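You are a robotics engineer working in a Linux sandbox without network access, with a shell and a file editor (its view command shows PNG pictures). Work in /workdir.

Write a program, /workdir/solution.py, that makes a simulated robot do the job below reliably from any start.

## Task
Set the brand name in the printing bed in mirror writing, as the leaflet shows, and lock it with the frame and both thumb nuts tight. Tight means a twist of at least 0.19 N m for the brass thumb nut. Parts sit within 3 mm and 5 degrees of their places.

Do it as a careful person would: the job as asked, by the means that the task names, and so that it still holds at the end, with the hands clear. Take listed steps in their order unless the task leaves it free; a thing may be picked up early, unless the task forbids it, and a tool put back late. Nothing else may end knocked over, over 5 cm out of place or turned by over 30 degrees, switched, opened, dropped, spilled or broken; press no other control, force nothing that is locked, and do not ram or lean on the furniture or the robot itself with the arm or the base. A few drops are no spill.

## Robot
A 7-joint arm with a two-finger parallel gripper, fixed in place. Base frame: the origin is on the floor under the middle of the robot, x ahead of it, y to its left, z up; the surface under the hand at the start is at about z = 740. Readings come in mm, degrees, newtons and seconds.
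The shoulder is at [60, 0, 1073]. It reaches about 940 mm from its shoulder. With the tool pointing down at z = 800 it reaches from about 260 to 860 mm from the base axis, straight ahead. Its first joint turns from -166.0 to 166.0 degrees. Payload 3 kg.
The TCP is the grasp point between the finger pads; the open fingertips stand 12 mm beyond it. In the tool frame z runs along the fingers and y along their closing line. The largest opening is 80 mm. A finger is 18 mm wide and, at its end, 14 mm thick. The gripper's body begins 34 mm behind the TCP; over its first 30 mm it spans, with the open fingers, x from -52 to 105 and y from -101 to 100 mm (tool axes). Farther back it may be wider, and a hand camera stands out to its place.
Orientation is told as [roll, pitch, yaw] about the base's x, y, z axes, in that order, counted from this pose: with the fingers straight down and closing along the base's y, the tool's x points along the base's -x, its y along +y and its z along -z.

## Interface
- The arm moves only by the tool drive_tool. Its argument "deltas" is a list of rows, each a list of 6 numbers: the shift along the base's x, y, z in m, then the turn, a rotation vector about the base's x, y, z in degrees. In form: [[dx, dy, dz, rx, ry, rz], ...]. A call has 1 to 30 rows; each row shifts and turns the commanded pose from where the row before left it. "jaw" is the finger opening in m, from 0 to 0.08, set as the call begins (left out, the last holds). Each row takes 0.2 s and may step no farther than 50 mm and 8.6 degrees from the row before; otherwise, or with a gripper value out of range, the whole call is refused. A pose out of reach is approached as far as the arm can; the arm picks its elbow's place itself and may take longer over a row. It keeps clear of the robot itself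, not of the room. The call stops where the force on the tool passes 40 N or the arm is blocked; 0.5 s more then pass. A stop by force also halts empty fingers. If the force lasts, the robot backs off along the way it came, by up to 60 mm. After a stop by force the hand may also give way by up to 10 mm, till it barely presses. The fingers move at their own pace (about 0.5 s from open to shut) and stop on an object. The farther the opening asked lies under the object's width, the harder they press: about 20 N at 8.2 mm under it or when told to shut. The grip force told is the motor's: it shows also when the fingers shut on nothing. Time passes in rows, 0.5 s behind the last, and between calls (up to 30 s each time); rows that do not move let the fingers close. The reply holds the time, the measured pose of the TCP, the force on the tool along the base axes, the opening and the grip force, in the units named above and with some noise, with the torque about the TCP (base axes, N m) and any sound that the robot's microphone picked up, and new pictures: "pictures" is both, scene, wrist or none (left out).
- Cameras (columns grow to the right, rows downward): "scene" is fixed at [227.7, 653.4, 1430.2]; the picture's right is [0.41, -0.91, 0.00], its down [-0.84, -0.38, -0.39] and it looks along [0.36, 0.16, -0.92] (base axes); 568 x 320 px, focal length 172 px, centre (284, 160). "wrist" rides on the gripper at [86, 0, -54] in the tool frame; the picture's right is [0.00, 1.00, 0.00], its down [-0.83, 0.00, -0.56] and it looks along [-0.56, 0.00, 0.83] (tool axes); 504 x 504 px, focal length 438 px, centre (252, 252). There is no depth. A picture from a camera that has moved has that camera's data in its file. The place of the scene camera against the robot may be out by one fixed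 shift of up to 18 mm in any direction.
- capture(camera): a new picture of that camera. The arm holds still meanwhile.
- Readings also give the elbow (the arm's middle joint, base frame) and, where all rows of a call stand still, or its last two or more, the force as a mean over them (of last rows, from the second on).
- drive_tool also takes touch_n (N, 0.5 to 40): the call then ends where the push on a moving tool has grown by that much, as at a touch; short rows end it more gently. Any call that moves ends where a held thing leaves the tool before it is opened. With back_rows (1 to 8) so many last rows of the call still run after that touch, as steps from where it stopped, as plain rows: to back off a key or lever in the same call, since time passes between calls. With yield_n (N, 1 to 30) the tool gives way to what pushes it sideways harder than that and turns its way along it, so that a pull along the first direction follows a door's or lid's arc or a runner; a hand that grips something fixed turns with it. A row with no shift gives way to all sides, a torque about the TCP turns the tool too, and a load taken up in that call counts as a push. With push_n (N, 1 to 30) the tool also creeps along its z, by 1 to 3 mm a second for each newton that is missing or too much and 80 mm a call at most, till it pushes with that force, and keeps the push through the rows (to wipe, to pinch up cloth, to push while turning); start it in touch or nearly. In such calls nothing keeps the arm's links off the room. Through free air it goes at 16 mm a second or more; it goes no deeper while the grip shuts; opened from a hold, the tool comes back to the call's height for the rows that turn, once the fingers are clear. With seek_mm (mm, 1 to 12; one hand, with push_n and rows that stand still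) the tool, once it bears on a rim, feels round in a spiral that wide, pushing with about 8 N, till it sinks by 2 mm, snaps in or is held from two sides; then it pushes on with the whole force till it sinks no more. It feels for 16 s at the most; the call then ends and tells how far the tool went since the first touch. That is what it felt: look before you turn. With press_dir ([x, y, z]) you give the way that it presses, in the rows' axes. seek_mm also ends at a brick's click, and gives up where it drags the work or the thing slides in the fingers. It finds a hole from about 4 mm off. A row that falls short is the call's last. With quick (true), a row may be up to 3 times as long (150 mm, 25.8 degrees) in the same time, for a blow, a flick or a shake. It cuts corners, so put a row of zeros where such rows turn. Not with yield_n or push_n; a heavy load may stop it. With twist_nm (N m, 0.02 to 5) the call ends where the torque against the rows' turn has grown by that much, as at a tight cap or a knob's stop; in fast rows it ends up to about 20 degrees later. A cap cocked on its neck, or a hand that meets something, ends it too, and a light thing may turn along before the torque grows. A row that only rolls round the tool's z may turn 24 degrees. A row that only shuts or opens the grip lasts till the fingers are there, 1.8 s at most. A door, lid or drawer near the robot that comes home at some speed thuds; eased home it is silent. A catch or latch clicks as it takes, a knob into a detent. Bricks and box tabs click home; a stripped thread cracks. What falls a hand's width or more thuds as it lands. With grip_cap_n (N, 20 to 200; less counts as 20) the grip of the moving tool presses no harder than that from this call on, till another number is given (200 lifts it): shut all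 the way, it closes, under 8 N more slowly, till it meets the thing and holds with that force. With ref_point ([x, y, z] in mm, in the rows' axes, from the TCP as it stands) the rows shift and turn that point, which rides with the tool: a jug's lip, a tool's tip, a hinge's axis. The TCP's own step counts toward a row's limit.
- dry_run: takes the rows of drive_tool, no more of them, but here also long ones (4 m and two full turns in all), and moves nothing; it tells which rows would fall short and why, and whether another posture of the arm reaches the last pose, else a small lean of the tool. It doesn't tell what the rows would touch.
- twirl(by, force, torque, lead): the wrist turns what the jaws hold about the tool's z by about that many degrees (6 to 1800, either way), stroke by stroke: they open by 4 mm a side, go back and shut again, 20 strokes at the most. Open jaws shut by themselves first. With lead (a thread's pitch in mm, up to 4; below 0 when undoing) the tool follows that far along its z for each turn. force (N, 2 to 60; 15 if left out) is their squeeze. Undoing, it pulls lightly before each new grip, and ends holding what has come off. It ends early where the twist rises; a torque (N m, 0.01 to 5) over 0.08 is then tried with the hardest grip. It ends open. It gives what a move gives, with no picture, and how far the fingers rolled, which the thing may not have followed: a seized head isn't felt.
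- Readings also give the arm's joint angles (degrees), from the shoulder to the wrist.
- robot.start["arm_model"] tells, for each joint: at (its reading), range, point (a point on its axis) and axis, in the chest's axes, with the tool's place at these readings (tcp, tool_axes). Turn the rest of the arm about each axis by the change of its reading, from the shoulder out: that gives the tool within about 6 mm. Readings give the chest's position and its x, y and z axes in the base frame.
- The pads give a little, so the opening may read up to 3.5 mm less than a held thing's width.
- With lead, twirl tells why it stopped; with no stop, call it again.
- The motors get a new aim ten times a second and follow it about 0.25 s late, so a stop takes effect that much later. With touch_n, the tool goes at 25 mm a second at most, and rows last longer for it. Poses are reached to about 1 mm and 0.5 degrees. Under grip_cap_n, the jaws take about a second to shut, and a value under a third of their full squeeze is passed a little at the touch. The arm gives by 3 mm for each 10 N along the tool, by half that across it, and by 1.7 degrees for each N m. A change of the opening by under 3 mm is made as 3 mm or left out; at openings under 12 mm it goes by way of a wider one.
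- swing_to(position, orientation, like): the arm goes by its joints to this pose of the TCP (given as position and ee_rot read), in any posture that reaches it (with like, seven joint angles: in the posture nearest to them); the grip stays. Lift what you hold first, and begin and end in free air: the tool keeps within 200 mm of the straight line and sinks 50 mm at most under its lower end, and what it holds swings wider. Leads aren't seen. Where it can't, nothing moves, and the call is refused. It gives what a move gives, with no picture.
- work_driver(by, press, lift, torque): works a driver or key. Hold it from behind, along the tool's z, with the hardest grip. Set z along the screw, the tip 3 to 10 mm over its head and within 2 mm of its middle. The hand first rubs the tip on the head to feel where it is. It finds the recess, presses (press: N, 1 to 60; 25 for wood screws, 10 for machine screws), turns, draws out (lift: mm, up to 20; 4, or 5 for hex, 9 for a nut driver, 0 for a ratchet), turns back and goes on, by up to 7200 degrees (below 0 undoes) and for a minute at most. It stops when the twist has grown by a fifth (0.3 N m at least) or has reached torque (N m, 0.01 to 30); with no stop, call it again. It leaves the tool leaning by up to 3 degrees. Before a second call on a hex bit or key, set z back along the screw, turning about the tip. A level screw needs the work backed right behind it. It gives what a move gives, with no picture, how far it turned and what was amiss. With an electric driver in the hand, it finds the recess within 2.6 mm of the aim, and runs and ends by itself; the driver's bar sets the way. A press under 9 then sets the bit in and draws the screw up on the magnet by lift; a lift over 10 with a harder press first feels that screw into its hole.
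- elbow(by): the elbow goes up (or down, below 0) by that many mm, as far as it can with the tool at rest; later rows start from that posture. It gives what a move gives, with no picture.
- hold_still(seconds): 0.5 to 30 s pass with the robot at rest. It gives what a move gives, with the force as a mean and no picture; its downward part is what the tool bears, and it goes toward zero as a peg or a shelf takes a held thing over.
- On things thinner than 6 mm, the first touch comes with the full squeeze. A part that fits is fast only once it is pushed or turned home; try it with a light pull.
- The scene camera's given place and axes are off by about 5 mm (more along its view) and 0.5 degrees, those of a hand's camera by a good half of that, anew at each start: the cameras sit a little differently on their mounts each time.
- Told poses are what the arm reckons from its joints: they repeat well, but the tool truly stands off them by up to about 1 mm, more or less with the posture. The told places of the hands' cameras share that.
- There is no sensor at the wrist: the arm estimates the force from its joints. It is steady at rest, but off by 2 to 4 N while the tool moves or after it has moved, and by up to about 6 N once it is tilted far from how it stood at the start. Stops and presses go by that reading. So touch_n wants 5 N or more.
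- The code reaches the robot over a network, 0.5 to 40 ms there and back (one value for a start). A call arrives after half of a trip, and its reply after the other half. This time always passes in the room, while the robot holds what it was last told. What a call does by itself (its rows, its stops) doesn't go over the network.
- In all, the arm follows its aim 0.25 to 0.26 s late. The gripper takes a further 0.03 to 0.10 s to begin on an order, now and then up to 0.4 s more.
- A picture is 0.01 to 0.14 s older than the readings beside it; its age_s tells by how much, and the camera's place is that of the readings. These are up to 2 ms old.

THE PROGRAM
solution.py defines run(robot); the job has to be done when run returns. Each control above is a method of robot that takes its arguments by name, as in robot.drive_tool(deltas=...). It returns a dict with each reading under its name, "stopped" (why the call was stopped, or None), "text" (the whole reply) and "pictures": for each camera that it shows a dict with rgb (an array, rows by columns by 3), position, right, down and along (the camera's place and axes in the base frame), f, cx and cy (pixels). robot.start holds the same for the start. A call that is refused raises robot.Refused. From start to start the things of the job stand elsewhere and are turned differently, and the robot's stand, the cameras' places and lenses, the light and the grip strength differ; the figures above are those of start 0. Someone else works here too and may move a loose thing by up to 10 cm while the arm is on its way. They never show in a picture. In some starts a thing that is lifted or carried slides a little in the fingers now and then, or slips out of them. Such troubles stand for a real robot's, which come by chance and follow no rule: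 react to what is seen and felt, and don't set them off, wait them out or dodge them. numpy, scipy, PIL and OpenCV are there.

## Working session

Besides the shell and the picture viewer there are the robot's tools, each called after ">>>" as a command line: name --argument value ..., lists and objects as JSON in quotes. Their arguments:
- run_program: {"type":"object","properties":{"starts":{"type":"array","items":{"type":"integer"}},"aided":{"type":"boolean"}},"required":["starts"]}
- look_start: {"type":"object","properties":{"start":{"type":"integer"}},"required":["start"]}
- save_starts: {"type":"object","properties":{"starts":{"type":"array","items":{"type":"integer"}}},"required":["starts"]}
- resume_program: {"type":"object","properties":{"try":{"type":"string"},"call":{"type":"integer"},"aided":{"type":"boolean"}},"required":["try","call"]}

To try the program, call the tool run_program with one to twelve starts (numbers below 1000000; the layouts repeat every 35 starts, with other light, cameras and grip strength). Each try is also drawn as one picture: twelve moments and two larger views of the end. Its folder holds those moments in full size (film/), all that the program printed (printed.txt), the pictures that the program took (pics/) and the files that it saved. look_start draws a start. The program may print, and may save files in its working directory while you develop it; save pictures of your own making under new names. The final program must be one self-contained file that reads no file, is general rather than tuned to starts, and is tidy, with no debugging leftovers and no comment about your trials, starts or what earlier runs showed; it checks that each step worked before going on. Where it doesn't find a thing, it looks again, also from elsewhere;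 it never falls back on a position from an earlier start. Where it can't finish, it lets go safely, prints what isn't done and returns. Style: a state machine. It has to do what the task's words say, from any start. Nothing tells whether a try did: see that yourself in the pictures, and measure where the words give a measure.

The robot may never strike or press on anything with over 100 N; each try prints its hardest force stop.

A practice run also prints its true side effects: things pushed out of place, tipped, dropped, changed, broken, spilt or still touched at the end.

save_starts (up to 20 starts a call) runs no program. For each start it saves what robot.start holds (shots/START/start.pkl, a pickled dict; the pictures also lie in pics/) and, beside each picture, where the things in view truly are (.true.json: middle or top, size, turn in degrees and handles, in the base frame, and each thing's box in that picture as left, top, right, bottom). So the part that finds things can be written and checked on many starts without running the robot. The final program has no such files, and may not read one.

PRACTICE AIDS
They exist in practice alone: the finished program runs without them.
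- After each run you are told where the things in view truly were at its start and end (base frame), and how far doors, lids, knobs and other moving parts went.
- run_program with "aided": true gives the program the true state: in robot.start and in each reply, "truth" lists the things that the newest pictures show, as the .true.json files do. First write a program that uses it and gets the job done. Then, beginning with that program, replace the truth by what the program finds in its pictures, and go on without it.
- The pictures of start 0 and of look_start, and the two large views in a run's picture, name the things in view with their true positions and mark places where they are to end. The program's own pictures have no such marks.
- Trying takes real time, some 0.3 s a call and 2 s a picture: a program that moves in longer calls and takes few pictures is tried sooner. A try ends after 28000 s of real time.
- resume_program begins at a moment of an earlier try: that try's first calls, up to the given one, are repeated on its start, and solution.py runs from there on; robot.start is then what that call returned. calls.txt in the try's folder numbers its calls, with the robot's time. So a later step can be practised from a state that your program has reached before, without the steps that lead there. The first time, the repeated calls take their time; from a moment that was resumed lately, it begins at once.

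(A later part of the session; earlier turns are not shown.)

```bash
cd /workdir; cp -r src src_v6; cat src/p1_shapes.py src/p2_vision.py
```

```text
"""Sets the brand name in the printing bed in mirror writing and locks it with frame and nuts.

Lengths are in mm, angles in degrees, and a pose is a 4 x 4 matrix in the base frame.

The hand frame lies in the TCP. Its z points from the fingers up to the wrist, its y along the
closing line and its x away from the wrist camera. The frame of a part lies in the middle of its
underside. The bed's y points away from its yellow strip, and a letter's y to the letter's head.
"""
import contextlib
import enum
import itertools
from collections import Counter, namedtuple

import cv2
import numpy as np
from numpy.linalg import inv, norm
from scipy.spatial.transform import Rotation


# ---------------------------------------------------------------------------------------------
# Geometry
# ---------------------------------------------------------------------------------------------

UP = np.array([0.0, 0.0, 1.0])


def pose(x=0.0, y=0.0, z=0.0, yaw=0.0, pitch=0.0, roll=0.0):
    matrix = np.eye(4)
    matrix[:3, :3] = Rotation.from_euler("xyz", [roll, pitch, yaw], degrees=True).as_matrix()
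    matrix[:3, 3] = x, y, z
    return matrix


def nudge(step):
    """The pose of a small shift (three numbers) and turn (three more)."""
    matrix = np.eye(4)
    matrix[:3, :3] = Rotation.from_rotvec(step[3:6], degrees=True).as_matrix()
    matrix[:3, 3] = step[:3]
    return matrix


def apply(matrix, points):
    return np.asarray(points, float) @ matrix[:3, :3].T + matrix[:3, 3]


def raised(matrix, by):
    return pose(z=by) @ matrix


def unit(vectors):
    return vectors / (norm(vectors, axis=-1, keepdims=True) + 1e-12)


def wrap(angle):
    return (angle + 180.0) % 360.0 - 180.0


def yaw_of(matrix):
    return np.degrees(np.arctan2(matrix[1, 0], matrix[0, 0]))


def tilt_of(matrix):
    return np.degrees(np.arccos(np.clip(matrix[2, 2], -1.0, 1.0)))


def turn_between(first, second):
    return Rotation.from_matrix(second[:3, :3] @ first[:3, :3].T).as_rotvec(degrees=True)


def step_between(first, second):
    """The nudge that takes the first pose to the second, in the first one's axes."""
    change = inv(first) @ second
    return np.r_[change[:3, 3], turn_between(np.eye(4), change)]


def apart(first, second):
    """The level distance between two poses."""
    return norm(first[:2, 3] - second[:2, 3])


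def rectangle(half_x, half_y, x=0.0, y=0.0):
    return [(x - half_x, y - half_y), (x + half_x, y - half_y),
            (x + half_x, y + half_y), (x - half_x, y + half_y)]


def arc(x, y, radius, first, last, count):
    angles = np.radians(np.linspace(first, last, count))
    return list(zip(x + radius * np.cos(angles), y + radius * np.sin(angles)))


def circle(radius, x=0.0, count=24):
    return arc(x, 0.0, radius, 0, 360, count + 1)[:-1]


def mirrored(right_half):
    return right_half + [(-x, y) for x, y in reversed(right_half) if x]


def box(half_x, half_y, bottom, top, x=0.0, y=0.0):
    return np.array([(x - half_x, y - half_y, bottom), (x + half_x, y + half_y, top)])


def bounds(points):
    return np.array([np.min(points, 0), np.max(points, 0)])


def corners(boxes):
    return np.array([corner for low_high in boxes for corner in itertools.product(*low_high.T)])


def hidden_by(boxes, points, eye):
    """Which points the boxes hide from the eye."""
    hidden = np.zeros(len(points), bool)
    rays = eye - points + 1e-9
    for low, high in boxes:
        ends = np.stack([low + 0.1 - points, high - 0.1 - points]) / rays
        enter, leave = ends.min(0).max(1), ends.max(0).min(1)
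        hidden |= (enter < leave) & (leave > 0)
    return hidden


# ---------------------------------------------------------------------------------------------
# The parts of the kit
# ---------------------------------------------------------------------------------------------

BRAND = "MARLICOT"              # in the leaflet's order, from the bed's +x end on
SYMMETRIC = "IO"                # these read the same when turned half round
WIDTH = dict(M=30.0, A=25.8, R=22.9, L=20.0, I=12.6, C=21.9, O=24.4, T=21.0)
FOOT_LENGTH, FOOT_TOP = 44.0, 10.5
BODY_LENGTH, BODY_TOP, GLYPH_TOP = 36.0, 29.2, 32.0

BED_LENGTH, BED_WIDTH, BED_UNDERSIDE, BED_TOP = 304.0, 72.0, 2.5, 22.0
POCKET_LENGTH, POCKET_WIDTH, POCKET_FLOOR = 182.4, 45.6, 12.0
STRIP_LENGTH, STRIP_WIDTH = 80.0, 6.0
STUD_X, STUD_TOP, THREAD_PITCH = 130.0, 38.0, 1.0

FRAME_LENGTH, FRAME_WIDTH, FRAME_THICKNESS = 292.0, 56.0, 5.0
WINDOW_LENGTH, WINDOW_WIDTH, HOLE_RADIUS = 184.4, 38.6, 3.7
FRAME_SEAT = POCKET_FLOOR + FOOT_TOP

NUT_RADIUS, NUT_BORE, NUT_COLLAR, NUT_HEIGHT = 12.5, 3.2, 3.4, 14.0
COLLAR_RADIUS = 8.0
NUT_SEAT = FRAME_SEAT + FRAME_THICKNESS
NUT_START = STUD_TOP - 5.2      # a nut slips this far down its stud before the thread takes

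LEAFLET_WIDTH, LEAFLET_LENGTH, LEAFLET_LEAN, LEAFLET_DEPTH = 420.0, 301.0, 30.0, 195.0

# The mirrored letters as seen from above; outlines run anticlockwise and holes clockwise.
GLYPHS = dict(
    M=[mirrored([(0.85, -10.4), (8.5, 4.4), (8.5, -14), (13.05, -14), (13.05, 14), (8.25, 14),
                 (0, -1.9)])],
    A=[mirrored([(4.7, -8.3), (6.3, -14), (10.9, -14), (3.7, 14)]),
       [(0, 9.6), (3.55, -3.7), (-3.55, -3.7)]],
    R=[[(4.85, -14), (9.5, -14), (9.5, 14)] + arc(-0.9, 5.5, 8.55, 90, 250, 9)
       + [(-9.3, -14), (-4.3, -14), (1.4, -3.05), (4.85, -3.05)],
       [(4.85, 9.4), (4.85, 1.6)] + arc(-0.9, 5.5, 3.9, 270, 90, 7)],
    L=[[(-8, -14), (8, -14), (8, 14), (3.4, 14), (3.4, -9.4), (-8, -9.4)]],
    I=[rectangle(2.3, 14)],
    C=[arc(-0.15, -4.9, 9.05, -164, 0, 10) + arc(-0.15, 4.9, 9.05, 0, 164, 10)
       + arc(-0.15, 4.9, 4.4, 164, 0, 8) + arc(-0.15, -4.9, 4.4, 0, -164, 8)],
    O=[arc(0, 3.8, 10.2, 0, 180, 11) + arc(0, -3.8, 10.2, 180, 360, 11),
       arc(0, -3.8, 5.6, 360, 180, 9) + arc(0, 3.8, 5.6, 180, 0, 9)],
    T=[mirrored([(2.3, -14), (2.3, 9.4), (8.5, 9.4), (8.5, 14)])],
)

# The step in colour that is met on crossing an edge outward.
ANY = np.zeros(3)
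BRIGHTER = np.array([1.0, 1.0, 1.0]) / np.sqrt(3)
LESS_RED = np.array([-1.0, 2.0, -1.0]) / np.sqrt(6)
LESS_YELLOW = np.array([-1.0, -1.0, 2.0]) / np.sqrt(6)
LESS_WARM = np.array([-1.0, 0.0, 1.0]) / np.sqrt(2)


class Prism:
    """An upright prism, told by the edges that a camera sees of it.

    The colour steps are those of its top edge where the wall under it is hidden (rim) or seen
    (crease), of the lower edge of a seen wall (base) and of its upright outline (side). An edge
    with the step None is not used.
    """

    def __init__(self, outline, bottom, top, spacing, rim=None, crease=None, base=None, side=None):
        self.outline = np.array(outline, float)
        self.bottom, self.top, self.spacing = bottom, top, spacing
        self.rim, self.crease, self.base, self.side = rim, crease, base, side
        runs = np.roll(self.outline, -1, 0) - self.outline
        lengths = norm(runs, axis=1)
        self.normals = np.c_[runs[:, 1], -runs[:, 0]] / lengths[:, None]
        counts = np.maximum(1, (lengths / spacing).astype(int))
        self.wall = np.repeat(np.arange(len(runs)), counts)
        shares = np.concatenate([(np.arange(count) + 0.5) / count for count in counts])
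        self.points = self.outline[self.wall] + runs[self.wall] * shares[:, None]

    def edges(self, eye):
        """Rows of point, direction and colour step; outward is to the direction's right."""
        offset = ((eye[:2] - self.outline) * self.normals).sum(1)
        normals = self.normals[self.wall]
        directions = np.c_[-normals[:, 1], normals[:, 0], np.zeros(len(normals))]
        seen = offset[self.wall] > 0
        reach = norm(np.c_[self.points, np.full(len(seen), self.top)] - eye, axis=1)
        plain = offset[self.wall] * (self.top - self.bottom) / reach ** 2 > 0.006
        rows = [np.empty((0, 9))]
        for step, chosen, z in ((self.rim, ~seen, self.top), (self.crease, plain, self.top),
                                (self.base, seen if self.crease is None else plain, self.bottom)):
            if step is not None:
                rows.append(np.c_[self.points, np.full(len(seen), z), directions,
                                  np.tile(step, (len(seen), 1))][chosen])
        if self.side is not None:
            heights = np.arange(self.bottom + 1.0, self.top - 0.5, self.spacing)
            for corner, before, after in zip(self.outline, np.roll(offset, 1) > 0, offset > 0):
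                if before != after:
                    rows.append([[*corner, z, 0, 0, 1 if before else -1, *self.side]
                                 for z in heights])
        return np.vstack(rows)


class Shape:
    """Prisms that give a thing's edges, boxes that give its bulk, and boxes that hide edges.

    Its solids are the corners of the convex pieces that make up its silhouette, and its balance
    is its centre of mass. Seen from below, it shows the prisms of its underside, if it has such;
    those are told in a frame that is turned over about x.
    """

    def __init__(self, prisms, boxes, screens=(), solids=None, glyph=(), balance=0.0, underside=()):
        self.prisms, self.boxes, self.screens, self.glyph = prisms, boxes, screens, glyph
        self.balance, self.underside = balance * UP, underside
        self.solids = solids or [corners([part]) for part in boxes]
        self.outline = np.vstack([np.empty((0, 3)), *self.solids, *glyph])

    def edges(self, eye):
        if self.underside and eye[2] < 0:
            over = np.array([1, -1, -1, 1, -1, -1, 1, 1, 1])
            return np.vstack([prism.edges(eye * over[:3]) for prism in self.underside]) * over
        rows = np.vstack([prism.edges(eye) for prism in self.prisms])
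        return rows[~hidden_by(self.screens, rows[:, :3], eye)]

    def behind(self, screens):
        """The same shape with further boxes that may hide its edges."""
        return Shape(self.prisms, self.boxes, [*self.screens, *screens])


def extruded(outline, *levels):
    return np.array([(x, y, z) for z in levels for x, y in outline])


def glyph_prisms(letter):
    return [Prism(loop, BODY_TOP, GLYPH_TOP, 0.7, rim=LESS_RED, base=LESS_RED)
            for loop in GLYPHS[letter]]


def block_shape(letter):
    half = WIDTH[letter] / 2
    wood = dict(spacing=1.0, rim=LESS_WARM, side=LESS_WARM)
    foot, body = box(half, FOOT_LENGTH / 2, 0, FOOT_TOP), box(half, BODY_LENGTH / 2, 0, BODY_TOP)
    return Shape([Prism(rectangle(half, FOOT_LENGTH / 2), 0, FOOT_TOP, base=LESS_WARM, **wood),
                  Prism(rectangle(half, BODY_LENGTH / 2), FOOT_TOP, BODY_TOP, **wood),
                  *glyph_prisms(letter)],
                 [foot, box(half, BODY_LENGTH / 2, 0, GLYPH_TOP)], [foot, body],
                 [corners([foot]), corners([body])],
                 [extruded(loop, z) for z in (BODY_TOP, GLYPH_TOP) for loop in GLYPHS[letter]],
                 balance=14.0)


def bed_shape():
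    half_x, half_y = BED_LENGTH / 2, BED_WIDTH / 2
    pocket = rectangle(POCKET_LENGTH / 2, POCKET_WIDTH / 2)[::-1]
    strip = rectangle(STRIP_LENGTH / 2, STRIP_WIDTH / 2, y=STRIP_WIDTH / 2 - half_y)
    rail = (BED_WIDTH - POCKET_WIDTH) / 4
    end = (BED_LENGTH - POCKET_LENGTH) / 4
    walls = [box(half_x, rail, 0, BED_TOP, y=side * (half_y - rail)) for side in (-1, 1)]
    walls += [box(end, half_y, 0, BED_TOP, x=side * (half_x - end)) for side in (-1, 1)]
    studs = [box(4, 4, 0, STUD_TOP, x=side * STUD_X) for side in (-1, 1)]
    return Shape([Prism(rectangle(half_x, half_y), BED_UNDERSIDE, BED_TOP, 2.5,
                        rim=BRIGHTER, crease=-BRIGHTER),
                  Prism(pocket, POCKET_FLOOR, BED_TOP, 2.5, crease=-BRIGHTER, base=BRIGHTER),
                  Prism(strip, BED_TOP, BED_TOP, 1.5, rim=LESS_YELLOW, base=LESS_YELLOW)],
                 [box(half_x, half_y, 0, POCKET_FLOOR), *walls, *studs], walls)


def frame_shape():
    half_x, half_y = FRAME_LENGTH / 2, FRAME_WIDTH / 2
    window = rectangle(WINDOW_LENGTH / 2, WINDOW_WIDTH / 2)[::-1]
    holes = [circle(HOLE_RADIUS, side * STUD_X, 16)[::-1] for side in (-1, 1)]
    return Shape([Prism(loop, 0, FRAME_THICKNESS, 2.0, rim=ANY, crease=ANY, base=ANY)
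                  for loop in (rectangle(half_x, half_y), window)]
                 + [Prism(loop, 0, FRAME_THICKNESS, 0.7, rim=-BRIGHTER) for loop in holes],
                 [box(half_x, half_y, 0, FRAME_THICKNESS)], balance=FRAME_THICKNESS / 2)


def leaflet_shape():
    """The printed sheet, in a frame whose y runs up the sheet from its lower edge."""
    sheet = rectangle(LEAFLET_WIDTH / 2, LEAFLET_LENGTH / 2, y=LEAFLET_LENGTH / 2)
    return Shape([Prism(sheet, 0, 0, 5.0, rim=-BRIGHTER, base=-BRIGHTER)],
                 [box(LEAFLET_WIDTH / 2, LEAFLET_LENGTH / 2, -3, 0, y=LEAFLET_LENGTH / 2)])


def nut_shape():
    def prisms(bottom, top, face):
        return [Prism(circle(NUT_RADIUS, count=36), bottom, top, 1.0, rim=ANY, crease=ANY, base=ANY),
                Prism(circle(NUT_BORE, count=16)[::-1], face - NUT_HEIGHT, face - 0.5, 0.5,
                      rim=-BRIGHTER, crease=-BRIGHTER)]

    return Shape(prisms(NUT_COLLAR, NUT_HEIGHT, NUT_HEIGHT),
                 [box(NUT_RADIUS, NUT_RADIUS, 0, NUT_HEIGHT)],
                 solids=[extruded(circle(NUT_RADIUS, count=12), NUT_COLLAR, NUT_HEIGHT),
                         extruded(circle(COLLAR_RADIUS, count=12), 0, NUT_COLLAR)],
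                 balance=8.2, underside=prisms(-NUT_HEIGHT, -NUT_COLLAR, 0.0))


NUTS = ("first nut", "second nut")
BED, LEAFLET, NUT = bed_shape(), leaflet_shape(), nut_shape()
STRIP = Shape([], [box(STRIP_LENGTH / 2, STRIP_WIDTH / 2, BED_TOP, BED_TOP,
                       y=(STRIP_WIDTH - BED_WIDTH) / 2)])
SHAPES = {**{letter: block_shape(letter) for letter in BRAND}, "frame": frame_shape(),
          **{nut: NUT for nut in NUTS}}
FACES = {letter: Shape(glyph_prisms(letter), []) for letter in BRAND}


# ---------------------------------------------------------------------------------------------
# Pictures and fitting shapes to them
# ---------------------------------------------------------------------------------------------

FINGER_TIP, FINGER_HALF_WIDTH, FINGER_THICKNESS = 12.0, 9.0, 14.0

Fit = namedtuple("Fit", "pose matched shown")   # shares of the edges: matched, and in view


def hand_pose(reading):
    return pose(*reading["position"], *reading["ee_rot"][::-1])


def finger_boxes(opening, margin=0.0):
    """Each finger as its slim end and two steps of its thicker root."""
    steps = ((FINGER_THICKNESS, -FINGER_TIP, 8.0), (20.0, 8.0, 20.0), (27.0, 20.0, 34.0))
    return [box(FINGER_HALF_WIDTH + margin, thickness / 2 + margin, bottom, top,
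                y=side * (opening + thickness) / 2)
            for side in (-1, 1) for thickness, bottom, top in steps]


class Camera:
    """The wrist camera; its mount is its pose in the hand frame."""

    def __init__(self, reading):
        picture = reading["pictures"]["wrist"]
        eye = np.eye(4)
        axes = np.array([picture["right"], picture["down"], picture["along"]], float).T
        eye[:3, :3] = Rotation.from_matrix(axes).as_matrix()
        eye[:3, 3] = picture["position"]
        self.told_mount = self.mount = inv(hand_pose(reading)) @ eye
        self.focal = picture["f"]
        self.centre = np.array([picture["cx"], picture["cy"]]) - 0.5

    def project(self, points):
        return self.focal * points[..., :2] / np.maximum(points[..., 2:], 1.0) + self.centre


class View:
    """A wrist picture with the hand's pose, and which of its pixels the hand leaves open."""

    def __init__(self, reading, camera, held_corners=None):
        self.camera = camera
        self.hand = hand_pose(reading)
        self.rgb = cv2.GaussianBlur(reading["pictures"]["wrist"]["rgb"].astype(np.float32),
                                    (0, 0), 0.7)
        self.whole = np.zeros(self.rgb.shape[:2], np.uint8)
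        self.whole[3:-3, 3:-3] = 1
        self.open = self.whole.copy()
        for finger in finger_boxes(reading["grip_width"], margin=2.0):
            self.cover(self.open, corners([finger + [[0, 0, -2], [0, 0, 0]]]))
        if held_corners is not None:
            self.cover(self.open, held_corners)

    def cover(self, mask, points_in_hand):
        pixels = self.camera.project(apply(inv(self.camera.mount), points_in_hand))
        cv2.fillConvexPoly(mask, cv2.convexHull(np.round(pixels).astype(np.int32)), 0)

    def cover_thing(self, mask, shape, place, margin):
        for part in shape.boxes:
            self.cover(mask, apply(inv(self.hand) @ place, corners([part + [[-margin], [margin]]])))

    @property
    def eye(self):
        return self.hand @ self.camera.mount

    def project(self, points):
        return self.camera.project(apply(inv(self.eye), points))

    def cast(self, pixels, z):
        """Where the rays of these pixels meet the level z."""
        flat = (np.asarray(pixels, float) - self.camera.centre) / self.camera.focal
        rays = np.concatenate([flat, np.ones_like(flat[..., :1])], -1) @ self.eye[:3, :3].T
        return self.eye[:3, 3] + rays * (z - self.eye[2, 3]) / np.minimum(rays[..., 2:], -0.05)

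    def shows(self, points):
        return sample(self.open, self.project(points), cv2.INTER_NEAREST) > 0


def sample(image, pixels, how=cv2.INTER_LINEAR):
    """The image's values at these pixels; zero outside of it."""
    flat = np.asarray(pixels, np.float32).reshape(-1, 2)
    padded = np.zeros((len(flat) // 1024 + 1, 1024, 2), np.float32)
    padded.reshape(-1, 2)[:len(flat)] = np.clip(flat, -10, 10000)
    values = cv2.remap(image, padded, None, how).reshape(-1, *image.shape[2:])
    return values[:len(flat)].reshape(np.shape(pixels)[:-1] + image.shape[2:])


def projected_edges(view, shape, in_camera, mask):
    """The shape's edges that are in view: points, pixels, outward normals and colour steps."""
    rows = shape.edges(inv(in_camera)[:3, 3])
    pixels = view.camera.project(apply(in_camera, rows[:, :3]))
    ahead = view.camera.project(apply(in_camera, rows[:, :3] + 0.1 * rows[:, 3:6])) - pixels
    normals = unit(np.c_[-ahead[:, 1], ahead[:, 0]])
    shown = sample(mask, pixels, cv2.INTER_NEAREST) > 0
    return (rows[shown, :3], pixels[shown], normals[shown], rows[shown, 6:],
            shown.sum() / max(len(rows), 1))


def edge_strengths(view, pixels, normals, steps, offsets):
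    """How plainly the picture shows each edge's colour step at these offsets along its normal."""
    along = np.c_[-normals[:, 1], normals[:, 0]]
    line = pixels[:, None] + offsets[None, :, None] * normals[:, None]
    change = sum(side * sample(view.rgb, line + (0.6 * side * normals + k * along)[:, None])
                 for side in (-1, 1) for k in (-1.2, 0, 1.2)) / 3.6
    return np.where(steps.any(1)[:, None], (change * steps[:, None]).sum(-1), norm(change, axis=-1))


def match_edges(view, shape, in_camera, radius, mask):
    """Seeks each edge point within the radius: points, found pixels, normals, and the counts."""
    points, pixels, normals, steps, shown = projected_edges(view, shape, in_camera, mask)
    offsets = np.arange(-radius - 0.5, radius + 0.75, 0.5)
    strength = edge_strengths(view, pixels, normals, steps, offsets)
    before, here, after = strength[:, :-2], strength[:, 1:-1], strength[:, 2:]
    merit = np.where((here >= before) & (here > after) & (here > 2.5), np.sqrt(np.abs(here)), 0)
    best = np.argmax(merit * np.exp(-(offsets[1:-1] / radius) ** 2), 1)
    each = np.arange(len(best)), best
    found = merit[each] > 0
    bend = np.minimum(before[each] - 2 * here[each] + after[each], -1e-6)
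    offset = offsets[1:-1][best] + 0.25 * (before[each] - after[each]) / bend
    targets = pixels + normals * offset[:, None]
    return points[found], targets[found], normals[found], len(points), shown


def align(views, shape, placing, spread, radii, held=False, start=None):
    """Adjusts the numbers that placing(numbers, view) turns into the shape's pose in the camera.

    spread is how far each number may be expected from zero. Gives the numbers, the share of the
    edges in view that the pictures bear out, and the largest share of edges in any view.
    """
    spread = np.asarray(spread, float)
    numbers = np.zeros(len(spread)) if start is None else np.array(start, float)
    free = np.flatnonzero(spread)

    def misses(values):
        return np.concatenate([
            ((view.camera.project(apply(placing(values, view), points)) - targets) * normals).sum(1)
            for view, (points, targets, normals, _, _) in zip(views, matches)])

    for radius in radii:
        matches = [match_edges(view, shape, placing(numbers, view), radius,
                               view.whole if held else view.open) for view in views]
        miss = misses(numbers)
        slopes = np.array([(misses(numbers + 0.01 * change) - miss) / 0.01
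                           for change in np.eye(len(spread))[free]]).T
        step = np.zeros(len(free))
        for scale in (radius / 2, radius / 3, radius / 4, radius / 5, radius / 5):
            weights = 0.3 / (1 + ((miss + slopes @ step) / scale) ** 2)
            step = -np.linalg.solve(
                slopes.T @ (slopes * weights[:, None]) + np.diag(spread[free] ** -2),
                slopes.T @ (weights * miss) + numbers[free] / spread[free] ** 2)
        numbers[free] += step
    sought = sum(match[3] for match in matches)
    matched = (np.abs(misses(numbers)) < 1.0).sum() / max(sought, 1)
    return numbers, matched, max(match[4] for match in matches)


def fit(views, shape, guess, spread, radii=(8, 5, 3, 2, 2)):
    """Refines a thing's pose; spread is the doubt about its shift and turn, in its own axes."""
    numbers, matched, shown = align(
        views, shape, lambda step, view: inv(view.eye) @ guess @ nudge(step), spread, radii)
    return Fit(guess @ nudge(numbers), matched, shown)


def fit_held(view, shape, guess, spread):
    """Refines the pose of a held thing; the pose and the spread are in the hand frame."""
    numbers, matched, shown = align(
        [view], shape, lambda step, _: inv(view.camera.mount) @ nudge(step) @ guess, spread,
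        (16, 10, 6, 4, 2, 2), held=True)
    return Fit(nudge(numbers) @ guess, matched, shown)


def calibrate(views, bed, height_spread):
    """Refines the camera's mount together with the bed's pose, from views of several sides."""
    camera = views[0].camera
    start = np.r_[np.zeros(6), step_between(camera.told_mount, camera.mount)]

    def placing(numbers, view):
        return inv(view.hand @ camera.told_mount @ nudge(numbers[6:])) @ bed @ nudge(numbers[:6])

    spread = (6, 6, height_spread, 0, 0, 2, 3, 3, 5, 0.3, 0.3, 0.3)
    numbers, matched, shown = align(views, BED, placing, spread, (12, 8, 5, 3, 2, 2), start=start)
    camera.mount = camera.told_mount @ nudge(numbers[6:])
    return Fit(bed @ nudge(numbers[:6]), matched, shown)


def edge_score(views, shape, guess, slack):
    """How well the pictures show the shape's edges within slack pixels of a rough pose."""
    scores = [[0.0] * 20]
    for view in views:
        _, pixels, normals, steps, _ = projected_edges(view, shape, inv(view.eye) @ guess, view.open)
        strength = edge_strengths(view, pixels, normals, steps, np.arange(-slack, slack + 0.5))
        scores.append(np.clip(strength.max(1) / 10.0, 0, 1))
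    return np.concatenate(scores).mean()


def blobs(mask, least):
    """The pixels of each connected patch of the mask that has at least so many."""
    count, labels, stats, _ = cv2.connectedComponentsWithStats(mask.astype(np.uint8))
    return [np.argwhere(labels == k)[:, ::-1] for k in range(1, count) if stats[k, 4] >= least]


def whole_blobs(mask, view, least):
    """Those blobs that are cut off neither by the picture's border nor by the hand."""
    inner = cv2.erode(view.open, np.ones((3, 3)))
    return [pixels for pixels in blobs(mask & (view.open > 0), least)
            if inner[pixels[:, 1], pixels[:, 0]].all()]
```

```bash
cd /workdir; cat src/p3_find.py src/p4_arm.py
```

```text
# ---------------------------------------------------------------------------------------------
# Finding things
# ---------------------------------------------------------------------------------------------

def find_bed(view, table, shape):
    """The bed, found by its yellow strip, or None."""
    red, green, blue = view.rgb.transpose(2, 0, 1)
    yellow = (green - blue > 0.35 * green + 15) & (green > 0.75 * red) & (green < 1.15 * red)
    fits = []
    for pixels in blobs(yellow & (view.open > 0), 60):
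        points = view.cast(pixels, table + BED_TOP)[:, :2].astype(np.float32)
        (x, y), sides, angle = cv2.minAreaRect(points)
        if abs(max(sides) - STRIP_LENGTH) > 15 or min(sides) > 25:
            continue
        for turn in (0, 180):
            strip = pose(x, y, table, angle + turn + (90 if sides[0] < sides[1] else 0))
            guess = strip @ pose(y=BED_WIDTH / 2 + min(sides) / 2 - STRIP_WIDTH)
            fits.append(fit([view], shape, guess, (8, 8, 4, 0, 0, 3), (12, 8, 5, 3, 2, 2)))
    fits = [found for found in fits if found.matched > 0.6 and found.shown > 0.5]
    return max(fits, key=lambda found: found.matched).pose if fits else None


def find_leaflet(view, bed):
    """The leaflet's sheet, which leans back somewhere behind the bed, or None."""
    def sheet(x, y, yaw):
        return bed @ pose(x, y, 4.0, yaw, roll=90.0 - LEAFLET_LEAN)

    def score(place):
        return edge_score([view], LEAFLET, sheet(*place), 4)

    rows = sorted(itertools.product([0], range(150, 360, 7), range(-20, 21, 2)), key=score)
    places = sorted(((x, y, yaw) for _, y, yaw in rows[-6:] for x in range(-180, 181, 8)),
                    key=lambda place: score((place[0], place[1] + place[0] * np.tan(
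                        np.radians(place[2])), place[2])))
    fits = [fit([view], LEAFLET, sheet(x, y + x * np.tan(np.radians(yaw)), yaw),
                (10, 3, 10, 0.5, 3, 2), (10, 6, 4, 2, 2)) for x, y, yaw in places[-5:]]
    best = max(fits, key=lambda found: found.matched)
    return best.pose if best.matched > 0.55 else None


PATCH = np.stack(np.meshgrid(*[np.arange(-22.0, 23.0)] * 2), -1)


def unit_pattern(patch):
    pattern = cv2.GaussianBlur(patch.astype(np.float32), (0, 0), 1.0).ravel()
    return unit(pattern - pattern.mean())


def glyph_templates():
    """Each letter at each turn, about its centroid: (letter, yaw, centroid) and the patterns."""
    keys, patterns = [], []
    for letter, loops in GLYPHS.items():
        drawing = np.zeros((400, 400), np.uint8)
        cv2.fillPoly(drawing, [np.int32(np.array(loop) * 10 + 200) for loop in loops], 1)
        centroid = np.argwhere(drawing).mean(0)[::-1] / 10 - 20
        for yaw in range(0, 180 if letter in SYMMETRIC else 360, 6):
            points = PATCH @ pose(yaw=yaw)[:2, :2] + centroid
            keys.append((letter, yaw, centroid))
            patterns.append(unit_pattern(sample(drawing, points * 10 + 200)))
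    return keys, np.array(patterns)


GLYPH_KEYS, GLYPH_PATTERNS = glyph_templates()


def find_blocks(view, table):
    """The upright letter blocks in the view, as (letter, fit)."""
    red = view.rgb @ np.float32([1, -2, 1]) > 0.2 * view.rgb.sum(-1) + 5
    face = (BODY_TOP + GLYPH_TOP) / 2
    found = []
    for pixels in whole_blobs(red, view, 50):
        points = view.cast(pixels, table + face)
        if not 22 < max(cv2.minAreaRect(points[:, :2].astype(np.float32))[1]) < 45:
            continue
        alone = np.zeros(red.shape, np.float32)
        alone[pixels[:, 1], pixels[:, 0]] = 1
        middle = points.mean(0)
        patch = sample(alone, view.project(middle + np.dstack([PATCH, 0 * PATCH[..., 0]])))
        likeness = GLYPH_PATTERNS @ unit_pattern(patch)
        if likeness.max() > 0.7:
            letter, yaw, centroid = GLYPH_KEYS[np.argmax(likeness)]
            guess = pose(*middle[:2], table, yaw) @ pose(*-centroid)
            found.append((letter, fit([view], SHAPES[letter], guess, (3, 3, 0.3, 0, 0, 5),
                                      (5, 3, 2, 2))))
    return [(letter, best) for letter, best in found if best.matched > 0.5 and best.shown > 0.7]


def dark_holes(view, z):
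    """Small dark spots on a plain ground at about this level, as (point, colour of the ground)."""
    middle = view.cast(view.camera.centre, z)
    steps = np.arange(-320.0, 321.0)
    points = middle + np.dstack([*np.meshgrid(steps, steps), np.zeros((len(steps),) * 2)])
    pixels = view.project(points).astype(np.float32)
    level = cv2.remap(view.rgb, pixels, None, cv2.INTER_LINEAR)
    radius = norm(PATCH[12:-12, 12:-12], axis=-1)
    core, ring = radius < 2.5, (radius > 6) & (radius < 9.5)
    grey = level.mean(-1)
    depth = 1 - (cv2.filter2D(grey, -1, core / core.sum()) + 8) / (
        cv2.erode(grey, ring.astype(np.uint8)) + 8)
    ground = cv2.filter2D(level, -1, ring / ring.sum())
    peaks = (depth > 0.15) & (depth == cv2.dilate(depth, np.ones((13, 13))))
    return [(point, colour) for point, colour in zip(points[peaks], ground[peaks])
            if view.shows(point)]


def brassy(colour):
    red, green, blue = colour
    return green - blue > 0.08 * green + 10 and green > 0.6 * red


def fit_nut(views, guess, spread):
    """Refines a nut's pose, and finds out which way round it lies."""
    first, second = (fit(views, NUT, place, spread, (5, 3, 2, 2))
                     for place in (guess, guess @ pose(z=NUT_HEIGHT, roll=180)))
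    return second if second.matched > first.matched + 0.02 else first


def find_nuts(view, z):
    """The nuts that lie flat on this level, either way up."""
    fits = [fit_nut([view], pose(*point[:2], z), (3, 3, 0.3, 0, 0, 0))
            for point, colour in dark_holes(view, z + NUT_HEIGHT - 1) if brassy(colour)]
    return [found for found in fits if found.matched > 0.6 and found.shown > 0.7]


def find_frames(views, level):
    """Fits of the frame, found by its two holes at about this level; it may lie flat or askew."""
    holes = []
    for point, _ in itertools.chain(*(dark_holes(view, level) for view in views)):
        if all(norm(point - other) > 4 for other in holes):
            holes.append(point)
    guesses = []
    for first, second in itertools.combinations(holes, 2):
        if abs(norm(second - first) - 2 * STUD_X) < 15:
            yaw = np.degrees(np.arctan2(*(second - first)[1::-1]))
            guesses += [pose(*(first + second) / 2, yaw, 0, roll) @ pose(z=-FRAME_THICKNESS)
                        for roll in (-30, -15, 0, 15, 30)]
    guesses.sort(key=lambda guess: -edge_score(views, SHAPES["frame"], guess, 5))
    return [fit(views, SHAPES["frame"], guess, (8, 8, 10, 12, 4, 3), (10, 8, 6, 4, 3, 2, 2))
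            for guess in guesses[:5]]


def looks_framed(view, bed):
    """Whether the ends of the bed are covered by the frame, which is lighter than its rails."""
    plates = [(x, y, NUT_SEAT) for x in range(-142, 143, 4) for y in (-22, -16, 16, 22)
              if abs(x) > WINDOW_LENGTH / 2 + 5]
    rails = [(x, y, BED_TOP) for x, y in itertools.product(range(-142, 143, 4), (-32.5, 32.5))
             if abs(x) > WINDOW_LENGTH / 2 + 5]
    light, dark = (sample(view.rgb, view.project(points[view.shows(points)])).mean(-1)
                   for points in (apply(bed, plates), apply(bed, rails)))
    return len(light) > 0 and len(dark) > 0 and light.mean() > 1.35 * dark.mean()


# The kinds of colour, and what a pixel of each kind counts in the four zones of a silhouette:
# outside, in a ring round it, on its body and on its glyph.
OTHER, WOOD, RED, BRASS, KNOWN_RED, HIDDEN = range(6)
BLOCK_MERITS = [(0, 0, -2, -2), (0, -1, 2, -2), (0, -1, -1, 4), (0, 0, 0, -2), (0, 0, -1, 0),
                (0, 0, 0, 0)]
NUT_MERITS = [(0, 0, -2, 0), (0, 0, 1, 0), (0, 0, -2, 0), (0, -2, 2.5, 0), (0, 0, -1, 0),
              (0, 0, 0, 0)]
QUARTER_TURNS = [nudge([0, 0, 0, *turn])
                 for turn in Rotation.create_group("O").as_rotvec(degrees=True)]


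def colour_kinds(view, known):
    """The kind of each pixel's colour; warm ones that the known things account for are hidden."""
    red, green, blue = np.log(view.rgb + 10).transpose(2, 0, 1)
    redness, yellowness = (step - np.median(step) for step in (red - green, green - blue))
    glaring = view.rgb.max(-1) > 235
    warm = (redness + yellowness > 0.28) & (redness > 0.03)
    brass = (yellowness > 0.42) & (yellowness > redness + 0.33)
    kinds = np.select([brass, warm & (redness > yellowness + 0.3), warm, glaring & (yellowness > 0.12),
                       glaring], [BRASS, RED, WOOD, WOOD, HIDDEN], OTHER)
    untold, glyphs = view.open.copy(), np.zeros_like(view.open)
    for shape, place in known:
        if shape is BED:
            view.cover_thing(untold, STRIP, place, 1.0)
        elif shape is not SHAPES["frame"]:
            view.cover_thing(untold, shape, place, 1.0)
        if shape.glyph and place[2, 2] > 0.99:
            loops = [np.int32(8 * view.project(apply(place, loop))) for loop in shape.glyph]
            cv2.fillPoly(glyphs, loops[len(loops) // 2:], 1, shift=3)
    glyphs = cv2.erode(glyphs, np.ones((3, 3))) > 0
    kinds[(untold == 0) & ~glyphs & (kinds != OTHER) | (view.open == 0)] = HIDDEN
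    kinds[glyphs & (kinds == RED)] = KNOWN_RED
    return kinds.astype(np.uint8)


class Silhouettes:
    """Finds a block or a nut that lies anyhow, by the colours that several views show."""

    def __init__(self, views, shape, scene):
        self.views, self.shape, self.scene = views, shape, scene
        self.kinds = [colour_kinds(view, scene.things()) for view in views]
        self.fixed = np.array([box(2000, 2000, -100, 0), *BED.boxes, *scene.seated_boxes()])
        self.bulk = np.vstack([np.vstack([points, (points + np.roll(points, 1, 0)) / 2,
                                          (points + np.roll(points, 2, 0)) / 2])
                               for points in shape.solids])
        self.cameras = [inv(view.eye) for view in views]
        self.merits = np.array(NUT_MERITS if shape is NUT else BLOCK_MERITS)
        self.middle = pose(z=shape.outline[:, 2].max() / 2)
        self.random = np.random.default_rng(0)

    def lumps(self, near, reach, searched):
        """The likeliest points for the part's middle near a point, but not near searched ones."""
        steps = np.arange(-reach, reach, 4.0)
        cells = np.stack(np.meshgrid(near[0] + steps, near[1] + steps,
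                                     self.scene.table + np.arange(7.0, 65.0, 6.0)), -1).reshape(-1, 3)
        total, count = np.zeros((2, len(cells)))
        for view, kinds in zip(self.views, self.kinds):
            merit = np.float32(self.merits[:, 2:].max(1).clip(-2, 2))[kinds]
            pixels = view.project(cells)
            total += sample(cv2.GaussianBlur(merit, (0, 0), 5), pixels)
            count += sample(view.open, pixels, cv2.INTER_NEAREST)
        score = np.where(count >= 2, total / (count + 0.5), 0)
        for point in searched:
            score[norm(cells - point, axis=1) < 50] = 0
        for _ in range(10):
            if score.max() > 0.4:
                best = cells[np.argmax(score)]
                score[norm((cells - best) * (1, 1, 0.5), axis=1) < 25] = 0
                yield best

    def likeness(self, place):
        """How well the views bear out this pose of the part; about 1 at best."""
        merit, areas = 0.0, []
        cuts = np.cumsum([len(points) for points in (*self.shape.solids, *self.shape.glyph)])
        for view, camera, kinds in zip(self.views, self.cameras, self.kinds):
            in_camera = camera @ place
            pixels = view.camera.project(apply(in_camera, self.shape.outline))
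            low, high = np.int32(pixels.min(0)) - 6, np.int32(pixels.max(0)) + 8
            if low.min() < 0 or (high > kinds.shape[::-1]).any():
                continue
            *pieces, _ = np.split(np.int32((pixels - low) * 8), cuts)
            hulls = [cv2.convexHull(piece) for piece in pieces[:len(self.shape.solids)]]
            loops = pieces[len(hulls):]
            layers = [([hull], 2) for hull in hulls]
            glyph = [(loops[:len(loops) // 2], 3), (loops[len(loops) // 2:], 3)] if loops else []
            faces_eye = -in_camera[:3, 3] @ in_camera[:3, 2] > BODY_TOP
            zones = cv2.polylines(np.zeros((high - low)[::-1], np.uint8), hulls, True, 1, 9, shift=3)
            for outlines, zone in layers + glyph if faces_eye else glyph + layers:
                cv2.fillPoly(zones, outlines, zone, shift=3)
            counts = cv2.calcHist([kinds[low[1]:high[1], low[0]:high[0]], zones], [0, 1], None,
                                  [6, 4], [0, 6, 0, 4]) * (in_camera[2, 3] / 300) ** 2
            merit += (counts * self.merits).sum()
            areas.append(2 * counts[:HIDDEN, 2:].sum() + 0.3 * counts[HIDDEN, 2:].sum())
        bulk = apply(inv(self.scene.bed) @ place, self.bulk)[:, None]
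        sunk = max(0.0, np.minimum(bulk - self.fixed[:, 0], self.fixed[:, 1] - bulk).min(2).max() - 0.5)
        return merit / sum(areas) - 0.03 * sunk if len(areas) >= 2 else -1.0

    def moved(self, place, step):
        return place @ self.middle @ step @ inv(self.middle)

    def improved(self, places, count, steps, size):
        """The best of the poses, each improved by random steps, the best first."""
        scored = []
        for place in sorted(places, key=self.likeness)[-count:]:
            best = self.likeness(place)
            for step in self.random.normal(size=(steps, 6)) * size * (1, 1, 1, 3, 3, 3):
                trial = self.moved(place, nudge(step * (self.random.random(6) < 0.5)))
                likeness = self.likeness(trial)
                if likeness > best:
                    best, place = likeness, trial
            scored.append((best, len(scored), place))
        return [place for _, _, place in sorted(scored, reverse=True)]

    def best_at(self, point):
        """The likeliest pose with the part's middle about at this point."""
        turns = [pose(yaw=yaw) for yaw in range(0, 90, 15)]
        turns += [pose(yaw=yaw, pitch=45) for yaw in range(0, 180, 30)]
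        places = [pose(*point) @ turn @ quarter @ inv(self.middle)
                  for turn in turns for quarter in QUARTER_TURNS]
        places = self.improved(self.improved(places, 36, 30, 3.0), 6, 100, 2.0)
        places += [self.moved(places[0], turn) for turn in QUARTER_TURNS]
        return self.improved(self.improved(places, 20, 50, 1.5), 4, 200, 0.7)[0]

    def borne(self, place):
        """Whether the table, something low on it or a known thing may bear the part."""
        points = apply(place, self.bulk)
        return (points[:, 2].min() < self.scene.table + BED_TOP
                or any(gap(shape.boxes, other, points) < 8 for shape, other in self.scene.things()))

    def find(self, near, reach, searched):
        """The part's pose within reach of a point, or None."""
        places = []
        for place in filter(self.borne, map(self.best_at, self.lumps(near, reach, searched))):
            places.append(place)
            if self.likeness(place) > 0.8:
                break
        for _ in range(5):
            places.sort(key=self.likeness)
            if places and self.likeness(places[-1]) < 0.8:
                places.append(self.best_at((places[-1] @ self.middle)[:3, 3]))
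        best = max(places, key=self.likeness, default=None)
        if best is None or self.likeness(best) < 0.68:
            return None
        if self.shape is NUT:
            level = pose(*(best @ self.middle)[:3, 3]) @ inv(self.middle)
            flat = fit_nut(self.views, fit(self.views, NUT, level, (3, 3, 4, 0, 0, 0)).pose,
                           (2, 2, 3, 4, 4, 0))
            best = flat.pose if flat.matched > 0.7 else best
        return best


def clutter_votes(view, known):
    """How much each pixel speaks for an unknown thing; known holds (shape, pose) of the others."""
    told = view.open.copy()
    for shape, place in known:
        view.cover_thing(told, shape, place, 5.0)
    votes = np.float32(-0.7) * (view.open > told)
    if told.mean() > 0.25:
        shade = np.log(view.rgb + 10)
        shade -= np.median(shade[told > 0], axis=0)
        light = shade.mean(-1)
        plain = (norm(shade - light[..., None], axis=-1) < 0.15) & (light > -0.8)
        votes[plain & (told > 0)] = -100
        for pixels in whole_blobs(~plain & (told > 0), view, 20):
            votes[pixels[:, 1], pixels[:, 0]] = 1
    return votes


# ---------------------------------------------------------------------------------------------
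# The arm
# ---------------------------------------------------------------------------------------------

class Arm:
    """Drives the hand through poses, and keeps track of the pose that was commanded last."""

    ROWS_PER_CALL = 30
    MOST_BEARING = 115.0        # farther round to the left, the arm meets the robot's body

    def __init__(self, robot):
        self.robot = robot
        self.reading = robot.start
        self.aim = self.hand
        model = robot.start["arm_model"]
        joints, tcp = np.array(model["point"]), np.array(model["tcp"])
        self.shoulder = joints[1] + robot.start["chest position"]
        self.upper_arm, self.forearm = norm(joints[3] - joints[1]), norm(joints[5] - joints[3])
        self.forearm_skew = np.arccos(abs(unit(joints[5] - joints[3]) @ model["axis"][4]))
        self.least_bend = model["range"][5][0]
        self.tool_length = abs((tcp - joints[5]) @ model["axis"][6])
        self.wrist_offset = np.sqrt(norm(tcp - joints[5]) ** 2 - self.tool_length ** 2)
        self.roll_middle, self.roll_range = np.mean(model["range"][6]), np.ptp(model["range"][6])

    @property
    def hand(self):
        return hand_pose(self.reading)

    @property
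    def opening(self):
        return self.reading["grip_width"]

    @property
    def empty(self):
        """Whether the fingers have shut on nothing."""
        return self.opening < 5.0

    def bearing(self, point):
        return np.degrees(np.arctan2(point[1] - self.shoulder[1], point[0] - self.shoulder[0]))

    def wrist(self, hand):
        """Where the wrist joint is at this pose, with the elbow up."""
        toward = apply(inv(hand), self.shoulder)[:2]
        return apply(hand, [*(self.wrist_offset * toward / norm(toward)), self.tool_length])

    def spare_reach(self, hand):
        """How much farther the arm could stretch at this pose."""
        return self.upper_arm + self.forearm - norm(self.wrist(hand) - self.shoulder)

    def spare_bend(self, hand):
        """How much farther the wrist could bend outward at this pose, with the elbow up."""
        wrist = self.wrist(hand)
        way, length = wrist - self.shoulder, norm(wrist - self.shoulder)
        cosine = (length ** 2 + self.forearm ** 2 - self.upper_arm ** 2) / (2 * length * self.forearm)
        dip = np.arccos(np.clip(cosine, -1, 1)) - np.arcsin(way[2] / length) + self.forearm_skew
        x, _, z = pose(yaw=-self.bearing(wrist))[:3, :3] @ hand[:3, 2]
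        return np.degrees(np.arctan2(z, -x) - dip) - self.least_bend

    def spare_roll(self, hand):
        """How much farther the last joint could turn at this pose, with the elbow up."""
        x, y, _ = -apply(inv(hand), self.shoulder)
        return self.roll_range / 2 - abs(wrap(np.degrees(np.arctan2(y, x)) - self.roll_middle))

    def reaches(self, hand, spare_reach=3.0, spare_roll=12.0):
        return (self.spare_reach(hand) > spare_reach and self.spare_roll(hand) > spare_roll
                and self.spare_bend(hand) > 8.0 and self.bearing(hand[:3, 3]) < self.MOST_BEARING)

    def line(self, start, goal, step=40.0, turn_step=7.5):
        """Poses from start to goal, turning the way round that the last joint allows."""
        yaws, leans = [], []
        for end in (start, goal):
            middle = self.bearing(end[:3, 3]) - self.roll_middle
            yaws.append(middle + wrap(yaw_of(end) - middle))
            leans.append(pose(yaw=-yaws[-1]) @ end)
        shift, turn, lean = goal[:3, 3] - start[:3, 3], yaws[1] - yaws[0], turn_between(*leans)
        count = int(max(norm(shift) / step, np.hypot(turn, norm(lean)) / turn_step)) + 1
        poses = []
        for share in np.arange(1, count + 1) / count:
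            here = pose(yaw=yaws[0] + share * turn) @ nudge([0, 0, 0, *(share * lean)]) @ leans[0]
            here[:3, 3] = start[:3, 3] + share * shift
            poses.append(here)
        return poses

    def follow(self, poses, picture=False, **options):
        """Drives through the poses; gives whether the hand got to the last one unstopped."""
        poses = list(poses)
        if picture:
            poses += poses[-1:]
        while poses:
            batch, poses = poses[:self.ROWS_PER_CALL], poses[self.ROWS_PER_CALL:]
            way = [self.aim] + batch
            rows = [[*((second[:3, 3] - first[:3, 3]) / 1000), *turn_between(first, second)]
                    for first, second in zip(way, batch)]
            if picture and not poses:
                options["pictures"] = "wrist"
            self.reading = self.robot.drive_tool(deltas=np.array(rows).tolist(), **options)
            miss = step_between(batch[-1], self.hand)
            if self.reading["stopped"] or norm(miss[:3]) > 4.0 or norm(miss[3:]) > 2.5:
                self.aim = self.hand
                return False
            self.aim = batch[-1]
        # The joints stick a little, so the aim is reckoned halfway to where the hand is.
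        self.aim = self.aim @ nudge(miss / 2)
        return True

    def move(self, goal, step=40.0, **options):
        return self.follow(self.line(self.aim, goal, step), **options)

    def unwind(self):
        """Swings the arm back if elbow or wrist have drifted aside; the hand has to be high up."""
        angles, bearing = self.reading["joint angles"], self.bearing(self.aim[:3, 3])
        if abs(angles[2]) > 15 or abs(angles[4]) > 90:
            bend = self.least_bend + self.spare_bend(self.aim)
            roll = self.roll_middle + wrap(bearing - yaw_of(self.aim) - self.roll_middle)
            with contextlib.suppress(self.robot.Refused):
                self.reading = self.robot.swing_to(
                    position=self.reading["position"], orientation=self.reading["ee_rot"],
                    like=np.array([bearing, 0, 0, angles[3], 0, bend, roll]).tolist())
                self.aim = self.hand

    def settle(self, goal, point):
        """Corrects the hand's pose until this point of the hand frame is level with its goal."""
        for _ in range(8):
            self.move(goal)
            if (norm((apply(self.hand, point) - apply(goal, point))[:2]) < 0.3
                    and abs(turn_between(self.hand, goal)[2]) < 0.3):
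                break

    def feel(self, goal, force=7.0, step=2.0):
        """Moves ever more slowly to the goal; gives whether something was touched on the way."""
        poses = self.line(self.aim, goal, step)
        return not self.follow(poses[1:-6:2] + poses[-6:], touch_n=force)

    def jiggle(self, sway, force):
        """Presses down lightly while the hand sways by this much in x, y and yaw."""
        turns = np.radians(np.arange(0, 721, 45))
        middle = self.aim
        self.follow([middle @ pose(sway[0] * np.sin(turn / 2), sway[1] * np.sin(turn), 0,
                                   sway[2] * np.sin(1.5 * turn)) for turn in turns], push_n=force)
        self.aim = raised(middle, self.hand[2, 3] - middle[2, 3])

    def set_jaw(self, opening, **options):
        self.follow([self.aim], jaw=opening / 1000, **options)

    def roll(self, by):
        """Turns the hand about its own axis, which the arm does in long rows."""
        turns = np.linspace(0, by, int(abs(by) / 23) + 2)[1:]
        return self.follow([self.aim @ pose(yaw=turn) for turn in turns])

    def roll_to(self, angle):
        """Turns the last joint to this angle from the middle of its range."""
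        return self.roll(self.reading["joint angles"][6] - self.roll_middle - angle)

    def stroke(self, end):
        """Screws on what the fingers hold; gives whether they slid, which its knurls betray."""
        self.move(raised(self.aim, -0.7 * THREAD_PITCH))
        self.roll_to(end)
        openings = [self.opening]
        for _ in range(2):
            self.roll(-10)
            openings.append(self.opening)
        return np.ptp(openings) > 0.15

    def twist(self, opening):
        """Grips and screws on a little; gives the torque that goes as the fingers open again."""
        self.set_jaw(0.0)
        self.roll(-5)
        loaded = self.reading["moment"][2]
        self.set_jaw(opening)
        return loaded - self.reading["moment"][2]
```

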